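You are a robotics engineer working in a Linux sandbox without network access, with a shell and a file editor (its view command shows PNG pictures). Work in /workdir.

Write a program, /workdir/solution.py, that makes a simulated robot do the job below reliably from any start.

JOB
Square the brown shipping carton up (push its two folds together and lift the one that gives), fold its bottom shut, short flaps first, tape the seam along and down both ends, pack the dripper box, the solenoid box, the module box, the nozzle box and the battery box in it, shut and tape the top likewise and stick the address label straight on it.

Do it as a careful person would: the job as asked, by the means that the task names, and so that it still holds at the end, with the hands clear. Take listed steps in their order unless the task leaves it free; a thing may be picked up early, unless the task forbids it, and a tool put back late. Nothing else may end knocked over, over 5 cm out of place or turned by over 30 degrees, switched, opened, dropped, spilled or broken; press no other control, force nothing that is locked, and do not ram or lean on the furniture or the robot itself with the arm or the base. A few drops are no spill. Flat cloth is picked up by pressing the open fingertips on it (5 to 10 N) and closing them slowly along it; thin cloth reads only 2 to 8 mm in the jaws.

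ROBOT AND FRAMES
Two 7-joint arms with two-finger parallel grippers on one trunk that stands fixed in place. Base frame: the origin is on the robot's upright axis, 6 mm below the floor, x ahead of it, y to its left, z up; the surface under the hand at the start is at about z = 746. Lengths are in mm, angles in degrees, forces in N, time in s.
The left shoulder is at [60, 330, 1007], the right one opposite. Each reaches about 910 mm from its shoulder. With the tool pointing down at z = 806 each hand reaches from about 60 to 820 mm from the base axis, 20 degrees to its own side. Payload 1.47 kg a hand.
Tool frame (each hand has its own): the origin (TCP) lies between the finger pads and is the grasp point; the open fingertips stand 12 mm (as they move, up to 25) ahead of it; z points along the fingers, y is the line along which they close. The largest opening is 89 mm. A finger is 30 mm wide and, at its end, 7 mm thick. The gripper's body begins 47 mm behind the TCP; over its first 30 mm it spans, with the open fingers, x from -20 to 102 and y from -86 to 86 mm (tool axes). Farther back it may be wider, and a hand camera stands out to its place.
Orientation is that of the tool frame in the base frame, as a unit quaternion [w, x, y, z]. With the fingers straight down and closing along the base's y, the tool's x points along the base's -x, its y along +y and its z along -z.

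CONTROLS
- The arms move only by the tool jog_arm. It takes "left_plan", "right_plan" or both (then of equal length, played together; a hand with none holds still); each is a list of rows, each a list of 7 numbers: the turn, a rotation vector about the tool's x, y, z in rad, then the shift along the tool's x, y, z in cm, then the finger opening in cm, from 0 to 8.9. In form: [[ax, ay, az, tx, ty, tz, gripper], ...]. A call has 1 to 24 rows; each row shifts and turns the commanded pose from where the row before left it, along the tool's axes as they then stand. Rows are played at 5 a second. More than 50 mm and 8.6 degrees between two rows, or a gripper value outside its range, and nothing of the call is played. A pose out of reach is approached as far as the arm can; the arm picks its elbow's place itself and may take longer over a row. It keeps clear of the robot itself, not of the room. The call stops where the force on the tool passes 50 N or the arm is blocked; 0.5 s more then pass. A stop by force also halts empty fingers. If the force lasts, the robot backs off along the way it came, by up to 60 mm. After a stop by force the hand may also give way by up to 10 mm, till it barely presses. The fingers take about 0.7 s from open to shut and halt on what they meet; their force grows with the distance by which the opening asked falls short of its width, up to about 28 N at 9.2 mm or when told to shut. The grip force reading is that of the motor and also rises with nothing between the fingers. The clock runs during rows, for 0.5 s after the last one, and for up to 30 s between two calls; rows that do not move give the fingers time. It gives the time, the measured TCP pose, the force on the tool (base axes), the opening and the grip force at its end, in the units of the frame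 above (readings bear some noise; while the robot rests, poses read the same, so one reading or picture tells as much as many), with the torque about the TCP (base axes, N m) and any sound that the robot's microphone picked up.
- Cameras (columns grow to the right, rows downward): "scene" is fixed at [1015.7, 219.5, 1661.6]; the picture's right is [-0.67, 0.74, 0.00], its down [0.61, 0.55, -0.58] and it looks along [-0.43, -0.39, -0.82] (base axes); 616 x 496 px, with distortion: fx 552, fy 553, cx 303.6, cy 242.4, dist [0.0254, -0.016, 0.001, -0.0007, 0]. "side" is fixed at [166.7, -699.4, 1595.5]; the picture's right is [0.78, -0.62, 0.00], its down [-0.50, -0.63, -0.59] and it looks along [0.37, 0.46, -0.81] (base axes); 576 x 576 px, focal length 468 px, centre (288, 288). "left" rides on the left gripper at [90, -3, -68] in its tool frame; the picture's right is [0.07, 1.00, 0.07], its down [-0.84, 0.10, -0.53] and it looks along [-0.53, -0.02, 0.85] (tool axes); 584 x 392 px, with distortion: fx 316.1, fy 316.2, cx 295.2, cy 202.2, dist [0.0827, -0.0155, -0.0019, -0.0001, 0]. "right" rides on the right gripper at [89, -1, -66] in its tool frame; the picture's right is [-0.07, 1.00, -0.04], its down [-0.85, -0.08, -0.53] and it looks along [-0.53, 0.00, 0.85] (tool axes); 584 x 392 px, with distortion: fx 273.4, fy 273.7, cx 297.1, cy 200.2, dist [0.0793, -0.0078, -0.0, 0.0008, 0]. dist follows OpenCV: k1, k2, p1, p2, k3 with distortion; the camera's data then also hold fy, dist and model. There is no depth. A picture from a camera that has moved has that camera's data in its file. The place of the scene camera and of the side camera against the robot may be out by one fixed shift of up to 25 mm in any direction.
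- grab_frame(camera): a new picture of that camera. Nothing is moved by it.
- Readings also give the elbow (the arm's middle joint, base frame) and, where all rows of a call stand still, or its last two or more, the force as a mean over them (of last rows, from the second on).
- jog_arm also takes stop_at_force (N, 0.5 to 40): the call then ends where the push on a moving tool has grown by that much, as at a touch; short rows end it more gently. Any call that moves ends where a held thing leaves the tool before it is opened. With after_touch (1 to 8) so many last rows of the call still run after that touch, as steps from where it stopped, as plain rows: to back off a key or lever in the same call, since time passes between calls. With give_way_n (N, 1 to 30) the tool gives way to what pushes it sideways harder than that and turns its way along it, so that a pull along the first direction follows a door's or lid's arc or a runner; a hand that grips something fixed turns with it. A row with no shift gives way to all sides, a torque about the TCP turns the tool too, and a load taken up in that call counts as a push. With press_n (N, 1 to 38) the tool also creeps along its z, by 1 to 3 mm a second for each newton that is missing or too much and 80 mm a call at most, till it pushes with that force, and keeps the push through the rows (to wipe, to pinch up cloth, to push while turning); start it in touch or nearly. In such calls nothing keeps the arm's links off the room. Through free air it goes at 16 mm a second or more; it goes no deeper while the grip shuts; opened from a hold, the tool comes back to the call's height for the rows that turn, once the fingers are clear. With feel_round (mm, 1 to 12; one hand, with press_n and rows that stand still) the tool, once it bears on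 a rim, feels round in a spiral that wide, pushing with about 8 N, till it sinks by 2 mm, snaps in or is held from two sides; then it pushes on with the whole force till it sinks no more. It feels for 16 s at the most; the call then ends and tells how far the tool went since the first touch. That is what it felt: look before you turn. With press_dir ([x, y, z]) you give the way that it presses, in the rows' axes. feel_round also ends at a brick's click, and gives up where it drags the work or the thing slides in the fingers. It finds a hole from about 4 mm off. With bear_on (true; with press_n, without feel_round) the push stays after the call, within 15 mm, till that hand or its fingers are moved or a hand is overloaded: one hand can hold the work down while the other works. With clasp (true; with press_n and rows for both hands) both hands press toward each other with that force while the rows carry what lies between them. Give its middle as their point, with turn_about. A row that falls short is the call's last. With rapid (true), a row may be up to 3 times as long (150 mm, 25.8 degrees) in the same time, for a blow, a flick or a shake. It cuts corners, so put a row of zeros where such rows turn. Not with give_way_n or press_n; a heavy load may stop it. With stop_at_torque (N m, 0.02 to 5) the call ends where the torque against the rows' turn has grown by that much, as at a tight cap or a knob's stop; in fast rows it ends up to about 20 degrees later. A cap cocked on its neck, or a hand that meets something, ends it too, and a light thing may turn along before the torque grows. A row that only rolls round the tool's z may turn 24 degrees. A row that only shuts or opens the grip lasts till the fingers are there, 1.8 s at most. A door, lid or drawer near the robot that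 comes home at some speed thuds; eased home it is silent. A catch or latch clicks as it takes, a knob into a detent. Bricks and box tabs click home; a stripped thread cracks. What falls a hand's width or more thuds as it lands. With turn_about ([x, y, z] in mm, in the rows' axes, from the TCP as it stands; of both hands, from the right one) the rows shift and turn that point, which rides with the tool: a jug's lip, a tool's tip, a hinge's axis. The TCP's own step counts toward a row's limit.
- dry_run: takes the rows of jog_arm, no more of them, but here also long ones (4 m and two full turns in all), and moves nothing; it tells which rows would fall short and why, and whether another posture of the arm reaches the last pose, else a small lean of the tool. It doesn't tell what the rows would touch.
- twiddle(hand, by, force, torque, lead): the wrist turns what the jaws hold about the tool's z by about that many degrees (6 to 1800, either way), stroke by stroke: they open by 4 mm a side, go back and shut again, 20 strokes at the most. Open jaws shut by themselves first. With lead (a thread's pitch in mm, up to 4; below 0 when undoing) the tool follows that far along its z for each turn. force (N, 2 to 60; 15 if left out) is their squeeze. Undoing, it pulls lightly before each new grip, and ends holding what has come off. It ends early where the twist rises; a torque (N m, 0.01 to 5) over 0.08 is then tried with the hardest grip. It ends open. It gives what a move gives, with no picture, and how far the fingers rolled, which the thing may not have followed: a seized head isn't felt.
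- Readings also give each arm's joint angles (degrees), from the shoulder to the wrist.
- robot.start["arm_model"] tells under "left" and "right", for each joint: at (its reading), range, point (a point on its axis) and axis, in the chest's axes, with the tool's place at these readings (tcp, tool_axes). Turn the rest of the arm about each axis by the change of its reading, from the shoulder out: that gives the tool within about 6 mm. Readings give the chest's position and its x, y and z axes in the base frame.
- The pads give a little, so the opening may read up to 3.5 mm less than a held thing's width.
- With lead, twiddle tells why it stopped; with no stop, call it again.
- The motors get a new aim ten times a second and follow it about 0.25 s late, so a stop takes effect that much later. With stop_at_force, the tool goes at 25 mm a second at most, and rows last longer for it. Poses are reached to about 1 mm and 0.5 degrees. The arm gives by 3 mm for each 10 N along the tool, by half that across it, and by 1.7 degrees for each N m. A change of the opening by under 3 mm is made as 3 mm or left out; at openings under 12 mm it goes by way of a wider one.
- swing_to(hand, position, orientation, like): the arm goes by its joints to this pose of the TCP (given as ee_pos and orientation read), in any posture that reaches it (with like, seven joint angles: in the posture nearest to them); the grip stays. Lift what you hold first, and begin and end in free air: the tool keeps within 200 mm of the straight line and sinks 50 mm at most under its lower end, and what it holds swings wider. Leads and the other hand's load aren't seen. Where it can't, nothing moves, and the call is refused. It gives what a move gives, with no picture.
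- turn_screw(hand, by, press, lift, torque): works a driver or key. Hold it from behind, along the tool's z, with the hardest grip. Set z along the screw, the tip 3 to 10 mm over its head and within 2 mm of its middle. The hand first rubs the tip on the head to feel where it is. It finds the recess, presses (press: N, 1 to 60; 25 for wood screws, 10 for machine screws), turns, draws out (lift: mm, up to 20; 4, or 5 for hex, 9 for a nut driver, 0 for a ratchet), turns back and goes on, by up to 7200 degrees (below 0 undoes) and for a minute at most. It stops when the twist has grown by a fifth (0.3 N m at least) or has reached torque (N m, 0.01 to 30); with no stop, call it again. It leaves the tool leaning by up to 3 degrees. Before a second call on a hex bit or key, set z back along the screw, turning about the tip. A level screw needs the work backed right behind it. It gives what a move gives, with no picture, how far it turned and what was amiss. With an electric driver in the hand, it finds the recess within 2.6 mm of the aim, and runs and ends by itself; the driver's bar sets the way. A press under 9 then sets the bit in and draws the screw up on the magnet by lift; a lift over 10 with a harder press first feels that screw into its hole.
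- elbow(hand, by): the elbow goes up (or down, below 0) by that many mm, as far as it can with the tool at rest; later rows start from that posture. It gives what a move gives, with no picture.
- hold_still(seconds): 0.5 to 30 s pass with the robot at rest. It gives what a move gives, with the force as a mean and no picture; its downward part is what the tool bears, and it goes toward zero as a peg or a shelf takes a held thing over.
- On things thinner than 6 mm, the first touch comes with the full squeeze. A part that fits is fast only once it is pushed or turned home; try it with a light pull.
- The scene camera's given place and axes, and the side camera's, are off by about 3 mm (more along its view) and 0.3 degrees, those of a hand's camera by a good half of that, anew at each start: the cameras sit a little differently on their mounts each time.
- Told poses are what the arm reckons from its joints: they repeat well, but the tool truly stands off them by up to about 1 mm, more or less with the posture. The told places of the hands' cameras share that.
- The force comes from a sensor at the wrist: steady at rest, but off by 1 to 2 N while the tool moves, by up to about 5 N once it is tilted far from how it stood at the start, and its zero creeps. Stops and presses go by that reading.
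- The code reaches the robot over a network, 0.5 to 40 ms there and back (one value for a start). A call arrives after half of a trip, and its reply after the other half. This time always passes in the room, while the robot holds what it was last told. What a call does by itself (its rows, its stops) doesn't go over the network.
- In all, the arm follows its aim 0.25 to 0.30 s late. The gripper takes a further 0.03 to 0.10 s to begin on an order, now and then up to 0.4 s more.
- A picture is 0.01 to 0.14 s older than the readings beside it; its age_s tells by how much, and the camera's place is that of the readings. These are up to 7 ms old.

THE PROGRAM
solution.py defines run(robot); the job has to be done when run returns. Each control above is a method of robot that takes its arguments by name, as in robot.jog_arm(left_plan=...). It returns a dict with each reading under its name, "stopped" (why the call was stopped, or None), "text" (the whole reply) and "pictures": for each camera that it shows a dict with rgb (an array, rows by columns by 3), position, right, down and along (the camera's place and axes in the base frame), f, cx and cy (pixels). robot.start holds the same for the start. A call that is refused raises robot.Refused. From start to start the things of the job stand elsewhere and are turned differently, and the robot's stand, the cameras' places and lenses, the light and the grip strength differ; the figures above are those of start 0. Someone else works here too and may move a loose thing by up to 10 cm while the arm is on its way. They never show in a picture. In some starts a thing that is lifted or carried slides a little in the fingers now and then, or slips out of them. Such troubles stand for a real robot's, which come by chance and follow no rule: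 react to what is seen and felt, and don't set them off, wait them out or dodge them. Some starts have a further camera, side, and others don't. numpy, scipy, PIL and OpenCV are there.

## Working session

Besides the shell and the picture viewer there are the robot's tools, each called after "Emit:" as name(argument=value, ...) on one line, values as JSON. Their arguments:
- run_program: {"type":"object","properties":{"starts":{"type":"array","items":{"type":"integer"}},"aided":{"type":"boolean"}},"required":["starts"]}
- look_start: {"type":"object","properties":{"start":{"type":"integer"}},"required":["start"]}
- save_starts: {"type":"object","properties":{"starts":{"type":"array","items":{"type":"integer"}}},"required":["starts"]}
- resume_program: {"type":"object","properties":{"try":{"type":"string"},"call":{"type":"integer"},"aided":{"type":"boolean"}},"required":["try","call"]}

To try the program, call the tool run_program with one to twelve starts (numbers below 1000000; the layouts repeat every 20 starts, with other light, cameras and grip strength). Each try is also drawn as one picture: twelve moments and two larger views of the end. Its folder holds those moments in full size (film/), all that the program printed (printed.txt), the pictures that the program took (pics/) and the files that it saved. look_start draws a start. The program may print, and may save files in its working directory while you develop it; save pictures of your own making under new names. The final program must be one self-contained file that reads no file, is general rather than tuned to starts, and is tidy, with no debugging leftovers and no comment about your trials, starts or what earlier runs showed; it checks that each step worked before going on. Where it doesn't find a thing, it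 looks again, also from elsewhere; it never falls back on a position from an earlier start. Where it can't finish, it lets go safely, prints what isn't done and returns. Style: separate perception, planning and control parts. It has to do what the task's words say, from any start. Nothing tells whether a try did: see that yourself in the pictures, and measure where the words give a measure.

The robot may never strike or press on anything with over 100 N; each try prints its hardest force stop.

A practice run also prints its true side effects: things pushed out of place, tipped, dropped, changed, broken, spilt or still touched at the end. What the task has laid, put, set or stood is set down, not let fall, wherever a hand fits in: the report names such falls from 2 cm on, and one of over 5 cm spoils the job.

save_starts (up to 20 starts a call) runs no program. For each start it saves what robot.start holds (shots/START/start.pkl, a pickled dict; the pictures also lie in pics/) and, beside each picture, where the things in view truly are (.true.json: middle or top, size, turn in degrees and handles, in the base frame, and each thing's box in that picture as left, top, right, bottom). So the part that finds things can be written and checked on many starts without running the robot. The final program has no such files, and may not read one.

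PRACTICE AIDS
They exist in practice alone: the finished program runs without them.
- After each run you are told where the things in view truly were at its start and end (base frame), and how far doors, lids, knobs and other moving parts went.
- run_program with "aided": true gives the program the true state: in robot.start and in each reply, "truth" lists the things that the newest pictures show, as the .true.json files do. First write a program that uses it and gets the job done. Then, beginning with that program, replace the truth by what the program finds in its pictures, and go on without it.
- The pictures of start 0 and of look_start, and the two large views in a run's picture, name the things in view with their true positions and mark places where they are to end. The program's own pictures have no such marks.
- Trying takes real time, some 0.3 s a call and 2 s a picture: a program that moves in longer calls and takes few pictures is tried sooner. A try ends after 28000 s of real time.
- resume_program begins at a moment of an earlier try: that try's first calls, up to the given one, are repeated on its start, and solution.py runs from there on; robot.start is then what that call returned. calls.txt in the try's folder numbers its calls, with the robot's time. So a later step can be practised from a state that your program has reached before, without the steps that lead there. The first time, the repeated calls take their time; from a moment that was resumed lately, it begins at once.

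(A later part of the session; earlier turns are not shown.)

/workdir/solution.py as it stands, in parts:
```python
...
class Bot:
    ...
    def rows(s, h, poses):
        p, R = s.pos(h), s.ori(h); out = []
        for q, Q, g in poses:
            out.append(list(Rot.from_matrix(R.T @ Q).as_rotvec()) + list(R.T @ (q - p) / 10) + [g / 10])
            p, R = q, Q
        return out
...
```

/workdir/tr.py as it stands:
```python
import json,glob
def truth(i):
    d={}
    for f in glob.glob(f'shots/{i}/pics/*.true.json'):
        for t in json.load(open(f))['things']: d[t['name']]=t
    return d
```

```bash
cd /workdir; ls -R runs/003_start8; cut -c1-420 runs/003_start8/printed.txt; head -5 runs/003_start8/calls.txt | cut -c1-300
cat > mont.py <<'E'
import sys,cv2,numpy as np,os
# usage: mont.py out cols scale files...
out,cols,sc=sys.argv[1],int(sys.argv[2]),float(sys.argv[3])
ims=[]
for f in sys.argv[4:]:
    im=cv2.imread(f)
    im=cv2.resize(im,None,fx=sc,fy=sc,interpolation=cv2.INTER_CUBIC if sc>1 else cv2.INTER_AREA)
    cv2.putText(im,os.path.basename(f)[:-4],(4,16),0,0.5,(0,255,255),1); ims.append(im)
H=max(i.shape[0] for i in ims);W=max(i.shape[1] for i in ims)
ims=[cv2.copyMakeBorder(i,0,H-i.shape[0],0,W-i.shape[1],0) for i in ims]
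while len(ims)%cols: ims.append(ims[0]*0)
cv2.imwrite(out,np.vstack([np.hstack(ims[k:k+cols]) for k in range(0,len(ims),cols)]))
E
```

```text
runs/003_start8:
calls.txt
film
film.png
pics
printed.txt
solution.py

runs/003_start8/film:
00_0s.png
01_0s.png
02_5s.png
03_5s.png
04_5s.png
05_11s.png
06_11s.png
07_17s.png
08_17s.png
09_17s.png
10_18s.png
11_18s.png

runs/003_start8/pics:
000_left.json
000_left.png
000_right.json
000_right.png
000_scene.json
000_scene.png
000_side.json
000_side.png
002_right.json
002_right.png
004_right.json
004_right.png
007_right.json
007_right.png
009_right.json
009_right.png
011_right.json
011_right.png
014_right.json
014_right.png
016_right.json
016_right.png
019_right.json
019_right.png
021_left.json
021_left.png
/workdir/runs/003_start8 ['Refused', 'start']
move right [ 520. -280. 1050.] -> [ 520. -280. 1050.] F [-0.4 -0.3 -0.3] None [80.1, -44.8, -55.7, 128.9, -53.4, 63.7, -135.1]
clock: 1.4
left_ee_pos: [455.1, 84.5, 1012.8]
left_orientation: [0.0, 0.001, 1.0, 0.0]
left_wrist_force: [-0.1, 0.1, 0.0]
left_torque: [-0.02, -0.01, 0.0]
left_width: 88.7
left_grip_force: 0.1
left_joint angles: [24.2, -2.3, 7.6, 112.0, 0.3, 70.3, -148.4]
left_elbow: [94.0, 306.9, 1302.0]
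right_ee_pos: [520.0, -280.0, 1050.0]
right_orientation: [0.215, 0.001, 0.977, 0.0]
right_wrist_force: [-0.4, -0.3, -0.3]
right_torque: [0.03, -0.1, 0.03]
right_width: 88.7
right_grip_force: 0.0
right_joint angles: [80.1, -44.8, -55.7, 128.9, -53.4, 63.7, -135.1]
right_elbow: [70.9, -520.0, 1236.0]
right joints allow a turn about the tool's z of: [350.0, -50.0]
chest position: [0.0, 0.2, 1006.9]
chest axes: [[1.0, 0.0, 0.0], [0.0, 1.0, 0.0], [0.0, 0.0, 1.0]]
dict_keys(['stopped', 'text', 'clock', 'left_ee_pos', 'left_orientation', 'left_wrist_force', 'left_torque', 'left_width', 'left_grip_force', 'left_joint angles', 'left_elbow', 'right_ee_pos', 'right_orientation', 'right_wrist_force', 'right_torque', 'right_width', 'right_grip_force', 'right_joint angles', 'right_elbow', "right joints allow a turn about the tool's z of", 'chest position', 'chest axes', 'truth', 'pict
taken
dict_keys(['stopped', 'text', 'taken', 'truth', 'pictures'])
move right [ 660. -200. 1000.] -> [ 660.6 -199.3 1000.6] F [ 0.1 -0.3 -0.1] None [128.8, -34.1, -100.8, 103.9, -54.0, 53.7, -133.3]
move right [ 660. -400. 1000.] -> [ 660.5 -400.  1001.4] F [ 0.2  0.  -0.5] None [101.9, -41.0, -93.0, 106.9, -53.5, 51.9, -154.1]
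move right [ 620. -300.  900.] -> [ 619.  -302.1  898. ] F [ 0.   0.5 -0.5] None [110.2, -35.7, -102.0, 122.8, -64.6, 38.0, -132.9]
move right [ 480. -600.  980.] -> [ 480.7 -598.9  980.8] F [-0.1 -0.2 -0.1] None [105.7, -60.5, -88.6, 76.0, -59.4, 123.1, -175.4]
move right [ 580. -600.  880.] -> [ 579.9 -601.1  880.7] F [-0.4 -1.1  0.4] None [109.1, -70.7, -92.7, 77.5, -69.6, 101.5, -173.3]
move right [ 560. -500.  850.] -> [ 560.4 -499.8  849.8] F [-0.1  0.1  0.3] None [98.2, -62.2, -93.5, 111.5, -74.3, 80.2, -72.0]
move right [ 400. -500.  850.] -> [ 400.7 -500.1  849.6] F [-0.2  0.3  0.2] None [63.6, -64.0, -77.6, 143.4, -74.5, 79.4, -71.3]
move left [500. 100. 830.] -> [499.8  99.6 830.2] F [-0.4 -0.6 -0.6] None [30.6, 9.2, -4.5, 137.8, -65.1, 13.5, -92.1]
{'stopped': None, 'text': 'right hand would fall short: row 2 (row 2: the arm is stretched; short by 256.0 mm and 0.0 degrees; no clear posture reaches the last pose from here)', 'right hand would fall short': 'row 2 (row 2: the arm is stretched; short by 256.0 mm and 0.0 degrees; no clear posture reaches the last pose from here)', 'truth': [{'name': 'brown shipping carton', 'centre': [402.0, -223.0, 744.0], 'size': 
1 1.4 s jog_arm
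2 1.4 s grab_frame
3 3.2 s jog_arm
4 3.3 s grab_frame
5 5.0 s jog_arm
```

```bash
cd /workdir; P=runs/003_start8/pics; python3 mont.py v/a.png 2 1.6 $P/002_right.png $P/004_right.png $P/007_right.png $P/009_right.png;  python3 mont.py v/b.png 2 1.5 $P/011_right.png $P/014_right.png $P/016_right.png $P/019_right.png $P/021_left.png
```

```text
(no output)
```

View /workdir/v/a.png

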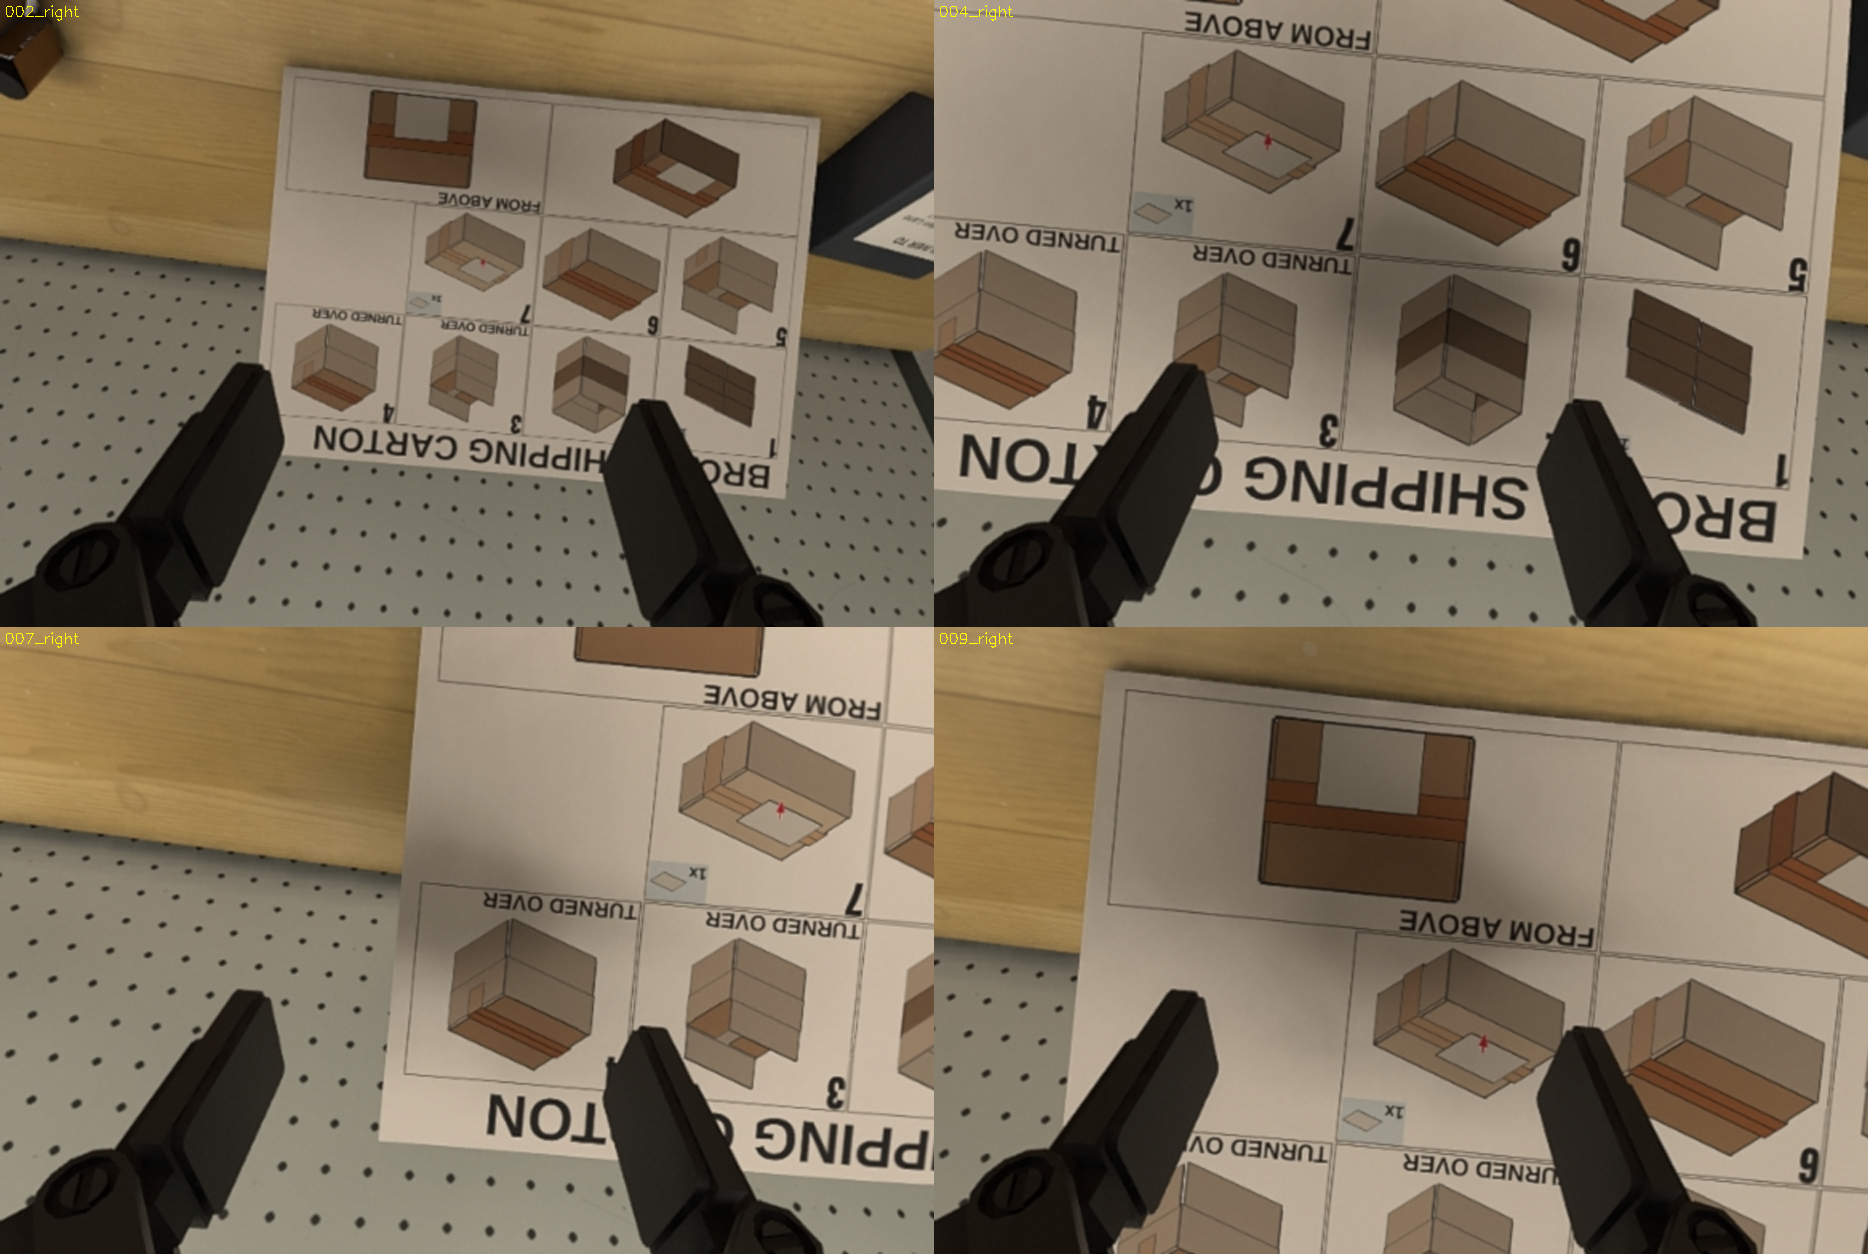

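View /workdir/v/b.png

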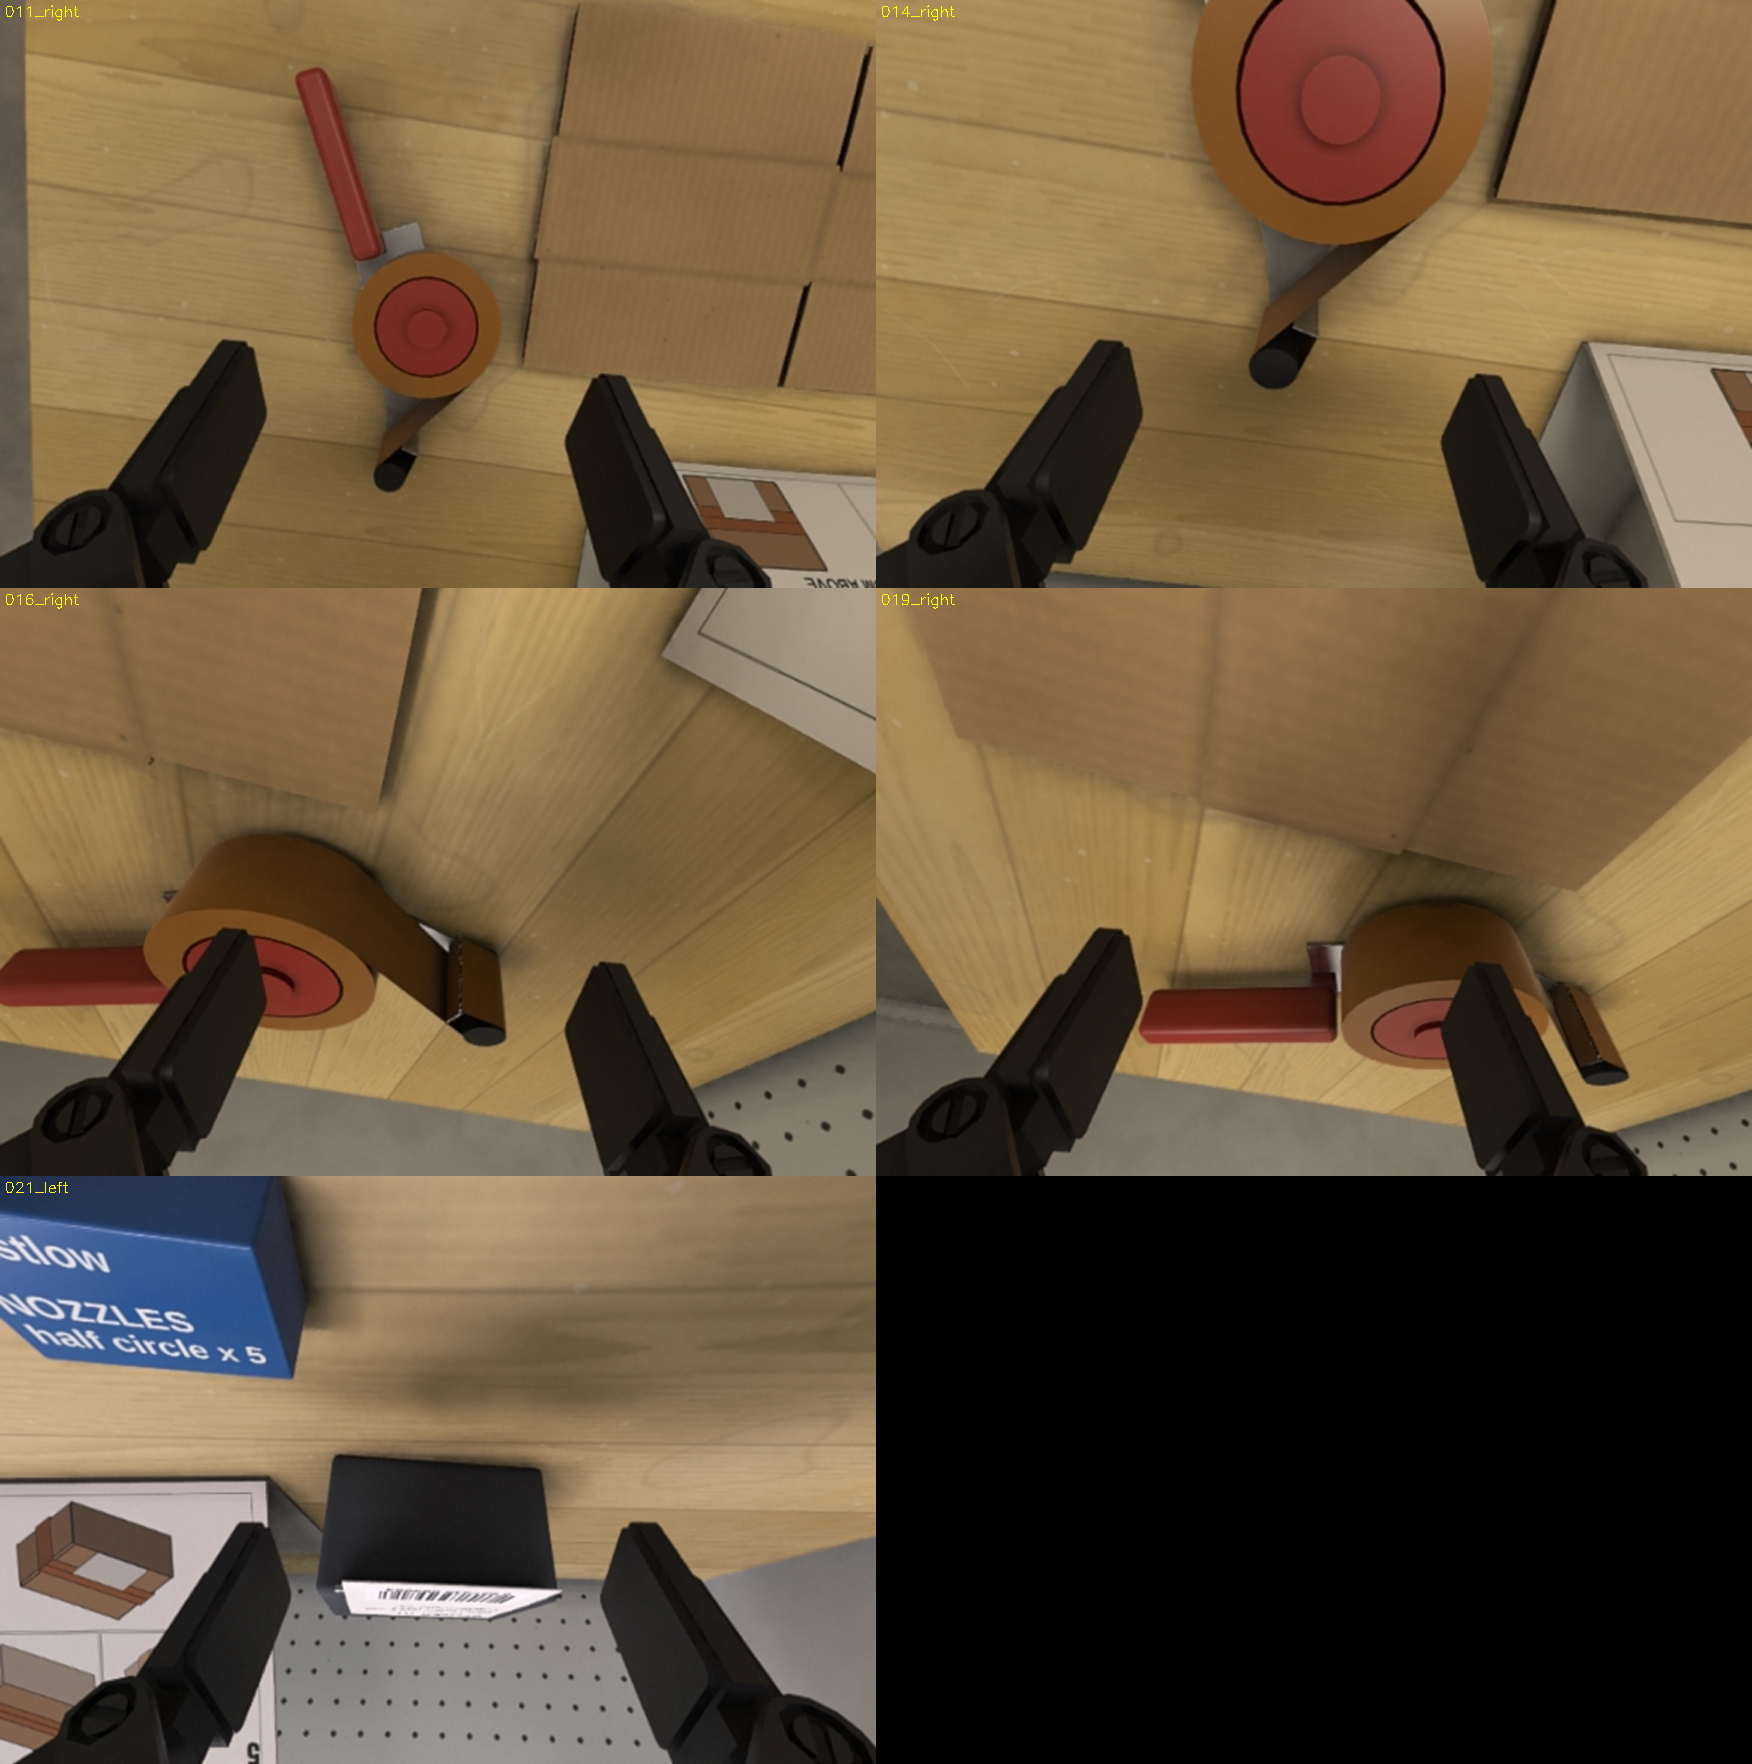

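```bash
cd /workdir
cat > src/base.py <<'E'
import math, time, os, pickle
import numpy as np
import cv2
from scipy.spatial.transform import Rotation as Rot
np.set_printoptions(precision=1, suppress=True, linewidth=200)
def V(*a): return np.array(a, float)
def unit(v):
    v = np.asarray(v, float); return v / np.linalg.norm(v)
def quat_to_mat(q): return Rot.from_quat([q[1], q[2], q[3], q[0]]).as_matrix()
def mat_to_quat(R):
    q = Rot.from_matrix(R).as_quat(); return [q[3], q[0], q[1], q[2]]
def rot(axis, deg): return Rot.from_rotvec(unit(axis) * math.radians(deg)).as_matrix()
def sind(a): return math.sin(math.radians(a))
def cosd(a): return math.cos(math.radians(a))
X, Y, Z = np.eye(3)
def frame(z, x=None, y=None):
    z = unit(z)
    if x is not None:
        x = unit(x - z * np.dot(x, z)); y = np.cross(z, x)
    else:
        y = unit(y - z * np.dot(y, z)); x = np.cross(y, z)
    return np.column_stack([x, y, z])
DOWN = frame(-Z, x=-X)
L_, R_ = 'left', 'right'
class Bot:
    def __init__(s, robot):
        s.r = robot; s.last = robot.start; s.T = {}
        s.note(robot.start)
        if 'left_ee_pos' not in s.last: s.note(robot.hold_still(seconds=0.5))
        s.grip = {h: (89. if s.last[h + '_width']>87 else (0 if s.last[h+'_grip_force']>5 else max(0,s.last[h + '_width']))) for h in (L_, R_)}
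        s.cmd = {h: (s.pos(h), s.ori(h)) for h in (L_, R_)}
    def note(s, r):
        if 'left_ee_pos' in r: s.last = r
        for t in r.get('truth', []): s.T[t['name'].replace('brown shipping carton ', '').replace('brown shipping ', '')] = t
        s.seen = [t['name'].replace('brown shipping carton ', '').replace('brown shipping ', '') for t in r.get('truth', [])]
        return r
    def pos(s, h): return V(*s.last[h + '_ee_pos'])
    def ori(s, h): return quat_to_mat(s.last[h + '_orientation'])
    def force(s, h): return V(*s.last[h + '_wrist_force'])
    def pic(s, *cams):
        for c in cams: r = s.note(s.r.grab_frame(camera=c))
        return r['pictures'][c]
    def sync(s, *hs):
        for h in hs: s.cmd[h] = (s.pos(h), s.ori(h))
    def go(s, left=None, right=None, step=40, turn=8, tag='', **kw):
        """waypoints (p,R,g) per hand"""
        W = {h: ([w] if isinstance(w, tuple) else w) for h, w in ((L_, left), (R_, right)) if w is not None}
        cur = {h: s.cmd[h] + (s.grip[h],) for h in W}
        P = {h: [] for h in W}
        for i in range(max(len(w) for w in W.values())):
            nxt = {}; n = 1
            for h, w in W.items():
                t = tuple(w[min(i, len(w) - 1)]) + (None, None)
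                nxt[h] = tuple(c if a is None else a for a, c in zip(t, cur[h]))
                n = max(n, math.ceil(np.linalg.norm(nxt[h][0] - cur[h][0]) / step - 1e-6), math.ceil(math.degrees(Rot.from_matrix(cur[h][1].T @ nxt[h][1]).magnitude()) / turn - 1e-6))
            for h in W:
                rv = Rot.from_matrix(cur[h][1].T @ nxt[h][1]).as_rotvec()
                for k in range(1, n + 1):
                    P[h].append((cur[h][0] + (nxt[h][0] - cur[h][0]) * k / n, cur[h][1] @ Rot.from_rotvec(rv * k / n).as_matrix(), nxt[h][2]))
            cur = nxt
        N = len(next(iter(P.values())))
        for i in range(0, N, 24):
            plans = {}
            for h in W:
                p, R = s.cmd[h]; rows = []
                for q, Q, g in P[h][i:i + 24]:
                    rows.append([float(v) for v in list(Rot.from_matrix(R.T @ Q).as_rotvec()) + list(R.T @ (q - p) / 10) + [g / 10]]); p, R = q, Q
                plans[h + '_plan'] = rows; s.cmd[h] = (p, R); s.grip[h] = g
            r = s.note(s.r.jog_arm(**plans, **kw))
            if r['stopped'] or 'press_n' in kw or 'give_way_n' in kw: s.sync(*W)
            if r['stopped']: break
        s.show(tag, W)
        return r
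    def show(s, tag, hs):
        r = s.last
        extra = {k: v for k, v in r.items() if not (k.startswith(('left_', 'right_', 'chest')) or 'joints allow' in k or k in ('text', 'clock', 'truth', 'pictures', 'arm_model')) and v is not None}
        print(f"{r['clock']:.0f} {tag}", *[f"| {h[0]} {s.pos(h)} e{s.pos(h) - s.cmd[h][0]} a{math.degrees(Rot.from_matrix(s.ori(h).T@s.cmd[h][1]).magnitude()):.0f} F{s.force(h)} w{r[h + '_width']}" for h in hs], extra or '')
    def swing(s, h, p, R, like=None):
        kw = {} if like is None else {'like': [float(a) for a in like]}
        s.note(s.r.swing_to(hand=h, position=[float(a) for a in p], orientation=[float(a) for a in mat_to_quat(R)], **kw)); s.cmd[h] = (p, R); s.show('swing', [h]); print(s.last[h+'_joint angles'])
    def wait(s, t): s.note(s.r.hold_still(seconds=t))
    def ct(s):
        c = s.T.get('carton', {})
        print('     carton', c.get('centre'), c.get('yaw'), c.get('tilt'), ' '.join(f"{''.join(w[0] for w in n.split())}={s.T[n]['now']:.0f}" for n in sorted(s.seen) if 'now' in s.T[n]))
E
cat > src/e2.py <<'E'
def run(robot):
    t0=time.time()
    b = Bot(robot)
    c = b.T['carton']; u = V(cosd(c['yaw']), sind(c['yaw']), 0); v = np.cross(Z, u); zt = c['foot_top_z'][0]
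    O = V(*c['centre'][:2], zt)
    R0 = frame(-Z, x=-v)
    b.pic('scene')
    b.go(left=(O-u*130+Z*80, R0, 0), right=(O+u*312+Z*80, R0, 0))
    b.go(left=(O-u*130+Z*40,), right=(O+u*312+Z*40,))
    b.go(left=(O-u*130+Z*10,), stop_at_force=3, step=3, tag='touch')
    b.go(right=(O+u*312+Z*10,), stop_at_force=3, step=3, tag='touch')
    print(b.last['text'])
    h=b.pos(R_)[2]-zt; print('h',h, b.pos(L_)[2]-zt)
    b.go(right=(O+u*312+Z*(h-3),), tag='press')
    b.go(right=(O+u*312+Z*(h-3),), tag='same')
    b.go(right=(O+u*312+Z*(h-3),), tag='same')
    h+=2
    b.go(left=(O-u*130+Z*h,), right=(O+u*312+Z*h,))
    b.go(left=(O-u*118+Z*h,))
    b.go(right=(O+u*280+Z*h,), stop_at_force=5, step=2, tag='push'); b.ct()
    b.pic('left','right','side','scene')
    p=b.pos(R_); print((p-O)@u)
    for a in [4,8,12,20,30]:
        b.go(right=(p+u*(180*(cosd(a)-1)-1.5)+Z*180*(sind(a)-sind(2)),), step=6, tag=f'a{a}'); b.ct()
    b.pic('left','right','side','scene')
    print(time.time()-t0)
E
cat src/base.py src/e2.py > solution.py
```

```text
(no output)
```

Emit:
run_program(starts=[16], aided=true)

```text
start 16: the program ran to its end; ended at 20 s after 24 calls; force stops 0; side effects: pk carton is still touched; pk carton left is still touched; pk carton back is still touched; picture: runs/004_start16/film.png
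truly, at the start (base frame, mm): brown shipping carton middle [498.0, 73.0, 738.0], turned -96.0 degrees; dripper box middle [722.0, 221.0, 756.0], turned -41.0 degrees; brown shipping carton inside top [459.0, 77.0, 830.0], turned -96.0 degrees; solenoid box middle [326.0, 317.0, 758.0], turned -10.0 degrees; module box middle [300.0, 423.0, 753.0], turned 23.0 degrees; nozzle box middle [335.0, 224.0, 751.0], turned 76.0 degrees; battery box middle [548.0, 241.0, 747.0], turned 17.0 degrees; address label middle [627.0, 381.0, 811.0], turned -47.0 degrees; brown shipping carton back bottom flap middle [389.0, -96.0, 748.0], turned to 0.0 degrees (shut 90.0, open 0.0); label feeder middle [646.0, 399.0, 774.0], turned -47.0 degrees; brown shipping carton right bottom flap middle [391.0, -117.0, 741.0], turned to -0.0 degrees (shut 90.0, open 0.0); brown shipping carton back wall middle [480.0, -106.0, 748.0], turned to 178.0 degrees (shut 90.0, open 0.0); brown shipping carton right wall middle [478.0, -126.0, 741.0], turned to 2.0 degrees (shut 90.0, open 0.0); brown shipping carton front bottom flap middle [408.0, 83.0, 738.0], turned to 0.0 degrees (shut 90.0, open 0.0); brown shipping carton left bottom flap middle [413.0, 102.0, 745.0], turned to 0.0 degrees (shut 90.0, open 0.0); brown shipping carton left wall middle [500.0, 93.0, 745.0], turned to 2.0 degrees (shut 90.0, open 0.0)
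truly, at the end (base frame, mm): brown shipping carton middle [500.0, 86.0, 760.0], turned -96.0 degrees; dripper box middle [722.0, 221.0, 756.0], turned -41.0 degrees; brown shipping carton inside top [462.0, 109.0, 850.0], turned -96.0 degrees; solenoid box middle [326.0, 317.0, 758.0], turned -10.0 degrees; module box middle [300.0, 423.0, 753.0], turned 23.0 degrees; nozzle box middle [335.0, 224.0, 751.0], turned 76.0 degrees; battery box middle [548.0, 242.0, 747.0], turned 18.0 degrees; address label middle [627.0, 381.0, 811.0], turned -47.0 degrees; brown shipping carton left wall middle [502.0, 107.0, 763.0], turned to 2.1 degrees (shut 90.0, open 0.0); brown shipping carton right wall middle [481.0, -108.0, 804.0], turned to 2.1 degrees (shut 90.0, open 0.0); brown shipping carton back wall middle [483.0, -87.0, 807.0], turned to 177.9 degrees (shut 90.0, open 0.0); brown shipping carton left bottom flap middle [415.0, 116.0, 763.0], turned to 0.0 degrees (shut 90.0, open 0.0); brown shipping carton left top flap middle [589.0, 99.0, 763.0], turned to 0.0 degrees (shut 90.0, open 0.0); brown shipping carton right bottom flap middle [394.0, -100.0, 804.0], turned to -0.0 degrees (shut 90.0, open 0.0); brown shipping carton right top flap middle [568.0, -116.0, 804.0], turned to -0.0 degrees (shut 90.0, open 0.0); brown shipping carton front bottom flap middle [409.0, 95.0, 760.0], turned to -0.0 degrees (shut 90.0, open 0.0)
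truly, parts that move: brown shipping carton back bottom flap turns from 90 (shut) to 0 (open) degrees: 0 at the start, 0 to 0 on the way, 0 at the end; brown shipping carton right bottom flap turns from 90 (shut) to 0 (open) degrees: -0 at the start, -0 to -0 on the way, -0 at the end; brown shipping carton back wall turns from 90 (shut) to 0 (open) degrees: 178 at the start, 177.9 to 178 on the way, 177.9 at the end; brown shipping carton right wall turns from 90 (shut) to 0 (open) degrees: 2 at the start, 2 to 2.1 on the way, 2.1 at the end; brown shipping carton front bottom flap turns from 90 (shut) to 0 (open) degrees: 0 at the start, 0 to 0 on the way, -0 at the end; brown shipping carton left bottom flap turns from 90 (shut) to 0 (open) degrees: 0 at the start, 0 to 0 on the way, 0 at the end; brown shipping carton left wall turns from 90 (shut) to 0 (open) degrees: 2 at the start, 2 to 2.1 on the way, 2.1 at the end; brown shipping carton left top flap turns from 90 (shut) to 0 (open) degrees: 0 at the start, 0 to 0 on the way, 0 at the end
_ee_pos: [465.6, -238.0, 760.6]
right_orientation: [0.001, 0.053, 0.999, 0.002]
right_wrist_force: [0.1, -0.1, 0.4]
right_torque: [-0.01, 0.03, 0.0]
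right_width: 0.0
right_grip_force: 22.2
right_joint angles: [26.6, 13.6, -13.1, 140.4, 7.3, 26.3, -166.5]
right_elbow: [172.0, -287.0, 1280.0]
right joints allow a turn about the tool's z of: [360.0, -10.0]
chest position: [0.2, -0.1, 1006.9]
chest axes: [[1.0, 0.0, 0.0], [0.0, 1.0, 0.0], [0.0, 0.0, 1.0]]
stopped in row 7 (right hand): the force on the tool changed by as much as was asked; the commanded pose now lies on the row's line, as far along as the tool got
h 24.600000000000023 24.600000000000023
8 press | r [ 465.6 -238.   760.5] e[ 0.2 -0.7  2.9] a0 F[-1.2 -2.8  6.8] w0.0 
9 same | r [ 465.6 -238.   760.5] e[ 0.2 -0.7  2.9] a0 F[-1.5 -2.8  6.8] w0.0 
10 same | r [ 465.6 -238.   760.5] e[ 0.2 -0.7  2.9] a0 F[-1.4 -2.8  6.9] w0.0 
11  | l [510.9 201.6 762.5] e[-0.7 -0.7 -0.1] a0 F[0.4 0.  0. ] w0.0 | r [ 465.4 -237.   762.3] e[ 0.   0.3 -0.3] a0 F[0.2 0.1 0. ] w0.0 
12  | l [509.7 189.5 762.6] e[-0.6 -0.9  0. ] a0 F[ 0.1  0.4 -0.1] w0.0 
14 push | r [ 466.2 -224.3  761.8] e[0. 0. 0.] a0 F[ 0.  -0.1  0.1] w0.0 {'stopped': "stopped in row 9 (right hand): the force on the tool changed by as much as was asked; the commanded pose now lies on the row's line, as far along as the tool got", 'stopped in row 9 (right hand)': "the force on the tool changed by as much as was asked; the commanded pose now lies on the row's line, as far along as the tool got"}
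     carton [499.0, 76.0, 738.0] -96.0 0 bw=178 fbf=0 lbf=0 ltf=0 lw=2 rbf=-0 rtf=-0 rw=2
298.995364624899
15 a4 | r [ 466.7 -223.3  768.5] e[ 0.3 -0.9  0.4] a0 F[ 0.  -1.9 -0.6] w0.0 
     carton [499.0, 77.0, 739.0] -96.0 0 bw=178 fbf=0 lbf=0 ltf=0 lw=2 rbf=-0 rtf=-0 rw=2
16 a8 | r [ 467.2 -222.1  781.4] e[ 0.7 -1.   0.8] a0 F[-0.4 -2.9 -0.5] w0.0 
     carton [499.0, 78.0, 742.0] -96.0 2 bw=178 fbf=0 lbf=0 ltf=0 lw=2 rbf=-0 rtf=-0 rw=2
17 a12 | r [ 467.3 -220.7  793.3] e[ 0.5 -1.8  0.4] a0 F[-0.4 -3.8 -0.2] w0.0 
     carton [499.0, 79.0, 746.0] -96.0 4 bw=178 fbf=0 lbf=0 ltf=0 lw=2 rbf=-0 rtf=-0 rw=2
19 a20 | r [ 467.6 -215.7  817.2] e[ 0.1 -3.7  0.1] a0 F[-0.6 -6.3  0.4] w0.0 
     carton [499.0, 81.0, 752.0] -96.0 7 bw=178 fbf=-0 lbf=0 ltf=0 lw=2 rbf=-0 rtf=-0 rw=2
20 a30 | r [ 469.5 -205.9  846.2] e[ 0.6 -7.1  0.7] a1 F[ -1.2 -12.5   2.2] w0.0 
     carton [500.0, 86.0, 760.0] -96.0 12 bw=178 fbf=-0 lbf=0 ltf=0 lw=2 rbf=-0 rtf=-0 rw=2
22.556559801101685
```

```bash
cd /workdir; cat > m <<'E'
#!/bin/bash
# m [cols] [scale] [glob] : montage of newest run's pics (non-start)
R=${RUN:-$(ls -d runs/* | sort -V | tail -1)}
python3 mont.py v/a.png ${1:-3} ${2:-1} $(ls $R/pics/*.png | grep -v '/000_' | grep -E "${3:-.}" | tail -${4:-99})
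E
chmod +x m; ./m 4 0.8
```

```text
(no output)
```

View /workdir/v/a.png

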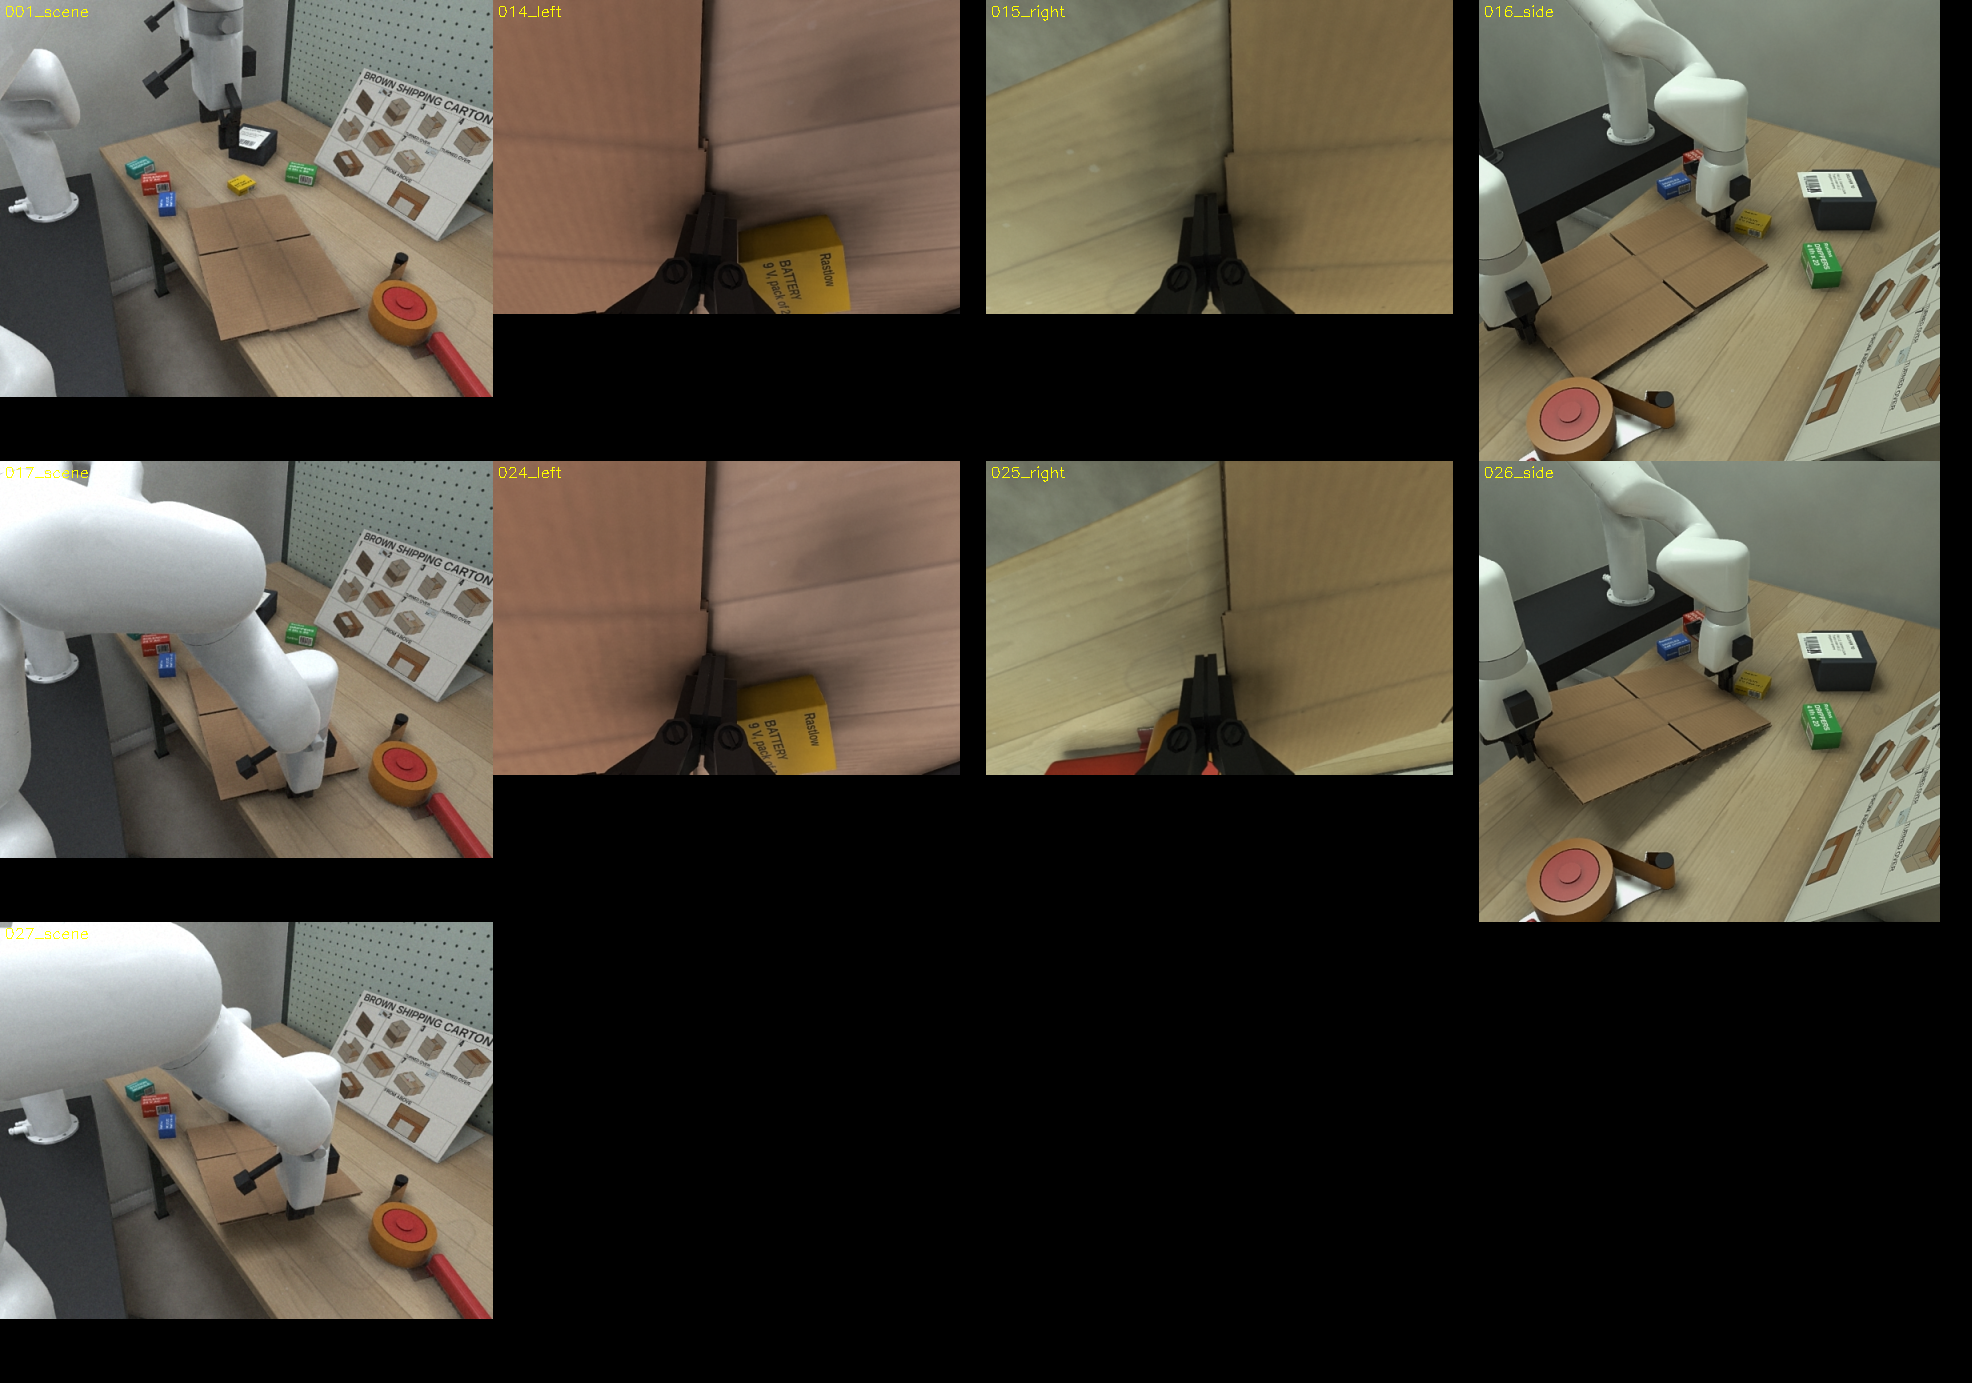

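```bash
cd /workdir; cat > src/e3.py <<'E'
def run(robot):
    b = Bot(robot)
    u=V(cosd(-96),sind(-96),0)
    b.pic('side')
    d=-(u*cosd(12)+Z*sind(12))
    for k in range(12):
        b.go(right=(b.cmd[R_][0]+d*5,), step=3, tag=f'k{k}'); b.ct()
        if np.linalg.norm(b.force(R_))>38: break
    b.pic('side')
E
cat src/base.py src/e3.py > solution.py
```

```text
(no output)
```

Emit:
resume_program(try="004_start16", call=20, aided=true)

```text
start 16: the program ran to its end; ended at 28 s after 10 calls; force stops 0; side effects: pk carton left is still touched; pk battery is still touched; pk carton back is still touched; picture: runs/005_start16/film.png
truly, at the start (base frame, mm): brown shipping carton middle [498.0, 73.0, 738.0], turned -96.0 degrees; dripper box middle [722.0, 221.0, 756.0], turned -41.0 degrees; brown shipping carton inside top [459.0, 77.0, 830.0], turned -96.0 degrees; solenoid box middle [326.0, 317.0, 758.0], turned -10.0 degrees; module box middle [300.0, 423.0, 753.0], turned 23.0 degrees; nozzle box middle [335.0, 224.0, 751.0], turned 76.0 degrees; battery box middle [548.0, 241.0, 747.0], turned 17.0 degrees; address label middle [627.0, 381.0, 811.0], turned -47.0 degrees; brown shipping carton back bottom flap middle [389.0, -96.0, 748.0], turned to 0.0 degrees (shut 90.0, open 0.0); label feeder middle [646.0, 399.0, 774.0], turned -47.0 degrees; brown shipping carton right bottom flap middle [391.0, -117.0, 741.0], turned to -0.0 degrees (shut 90.0, open 0.0); brown shipping carton back wall middle [480.0, -106.0, 748.0], turned to 178.0 degrees (shut 90.0, open 0.0); brown shipping carton right wall middle [478.0, -126.0, 741.0], turned to 2.0 degrees (shut 90.0, open 0.0); brown shipping carton front bottom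 flap middle [408.0, 83.0, 738.0], turned to 0.0 degrees (shut 90.0, open 0.0); brown shipping carton left bottom flap middle [413.0, 102.0, 745.0], turned to 0.0 degrees (shut 90.0, open 0.0); brown shipping carton left wall middle [500.0, 93.0, 745.0], turned to 2.0 degrees (shut 90.0, open 0.0)
truly, at the end (base frame, mm): brown shipping carton middle [503.0, 98.0, 738.0], turned -95.0 degrees; dripper box middle [722.0, 221.0, 756.0], turned -41.0 degrees; brown shipping carton inside top [463.0, 101.0, 830.0], turned -95.0 degrees; solenoid box middle [326.0, 317.0, 758.0], turned -10.0 degrees; module box middle [300.0, 423.0, 753.0], turned 23.0 degrees; nozzle box middle [335.0, 224.0, 751.0], turned 76.0 degrees; battery box middle [551.0, 243.0, 747.0], turned 20.0 degrees; address label middle [627.0, 381.0, 811.0], turned -47.0 degrees; brown shipping carton left wall middle [506.0, 130.0, 784.0], turned to 28.3 degrees (shut 90.0, open 0.0); brown shipping carton right wall middle [487.0, -91.0, 781.0], turned to 28.3 degrees (shut 90.0, open 0.0); brown shipping carton left bottom flap middle [418.0, 137.0, 784.0], turned to -0.0 degrees (shut 90.0, open 0.0); brown shipping carton left top flap middle [593.0, 122.0, 784.0], turned to -0.0 degrees (shut 90.0, open 0.0); brown shipping carton back wall middle [489.0, -60.0, 827.0], turned to 151.7 degrees (shut 90.0, open 0.0); brown shipping carton right bottom flap middle [400.0, -84.0, 781.0], turned to -0.0 degrees (shut 90.0, open 0.0); brown shipping carton right top flap middle [574.0, -99.0, 781.0], turned to -0.0 degrees (shut 90.0, open 0.0); brown shipping carton front bottom flap middle [412.0, 106.0, 738.0], turned to 0.0 degrees (shut 90.0, open 0.0)
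truly, parts that move: brown shipping carton back bottom flap turns from 90 (shut) to 0 (open) degrees: 0 at the start, 0 to 0 on the way, 0 at the end; brown shipping carton right bottom flap turns from 90 (shut) to 0 (open) degrees: -0 at the start, -0 to -0 on the way, -0 at the end; brown shipping carton back wall turns from 90 (shut) to 0 (open) degrees: 178 at the start, 151.2 to 178 on the way, 151.7 at the end; brown shipping carton right wall turns from 90 (shut) to 0 (open) degrees: 2 at the start, 2 to 28.8 on the way, 28.3 at the end; brown shipping carton front bottom flap turns from 90 (shut) to 0 (open) degrees: 0 at the start, 0 to 0 on the way, 0 at the end; brown shipping carton left bottom flap turns from 90 (shut) to 0 (open) degrees: 0 at the start, 0 to 0 on the way, -0 at the end; brown shipping carton left wall turns from 90 (shut) to 0 (open) degrees: 2 at the start, 2 to 28.9 on the way, 28.3 at the end; brown shipping carton left top flap turns from 90 (shut) to 0 (open) degrees: 0 at the start, 0 to 0 on the way, -0 at the end
21 k0 | r [ 470.1 -203.1  845.1] e[ 0.5 -2.2 -0.1] a0 F[ -1.3 -16.4   3. ] w0.0 
     carton [500.0, 89.0, 760.0] -95.0 12 bw=178 fbf=-0 lbf=0 ltf=0 lw=2 rbf=-0 rtf=-0 rw=2
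22 k1 | r [ 470.4 -198.2  844.5] e[ 0.3 -2.1  0.4] a0 F[ -1.3 -13.2   1.6] w0.0 
     carton [500.0, 89.0, 748.0] -95.0 5 bw=164 fbf=-0 lbf=0 ltf=0 lw=16 rbf=-0 rtf=-0 rw=16
23 k2 | r [ 471.4 -193.7  845.3] e[ 0.8 -2.5  2.2] a0 F[ -2.  -16.8   6.5] w0.0 
     carton [501.0, 85.0, 738.0] -96.0 0 bw=151 fbf=0 lbf=-0 ltf=-0 lw=29 rbf=-0 rtf=-0 rw=29
24 k3 | r [ 472.7 -190.4  845.7] e[ 1.6 -4.1  3.7] a0 F[ -2.1 -20.8   8.7] w0.0 
     carton [501.0, 88.0, 738.0] -95.0 0 bw=151 fbf=0 lbf=-0 ltf=-0 lw=29 rbf=-0 rtf=-0 rw=29
25 k4 | r [ 473.7 -188.1  845.7] e[ 2.  -6.6  4.7] a0 F[ -2.4 -25.4  11. ] w0.0 
     carton [502.0, 90.0, 738.0] -95.0 0 bw=151 fbf=0 lbf=-0 ltf=-0 lw=29 rbf=-0 rtf=-0 rw=29
26 k5 | r [ 474.8 -186.1  845.3] e[ 2.6 -9.5  5.3] a1 F[ -3.1 -29.   13.4] w0.0 
     carton [502.0, 93.0, 738.0] -95.0 0 bw=151 fbf=0 lbf=-0 ltf=-0 lw=29 rbf=-0 rtf=-0 rw=29
27 k6 | r [ 475.1 -183.7  844.5] e[  2.4 -11.9   5.6] a1 F[ -3.4 -33.   14.9] w0.0 
     carton [502.0, 95.0, 738.0] -95.0 0 bw=152 fbf=0 lbf=-0 ltf=-0 lw=28 rbf=-0 rtf=-0 rw=28
28 k7 | r [ 476.3 -181.4  843.8] e[  3.1 -14.5   5.9] a1 F[ -4.2 -37.   17.1] w0.0 
     carton [503.0, 98.0, 738.0] -95.0 0 bw=152 fbf=0 lbf=-0 ltf=-0 lw=28 rbf=-0 rtf=-0 rw=28
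```

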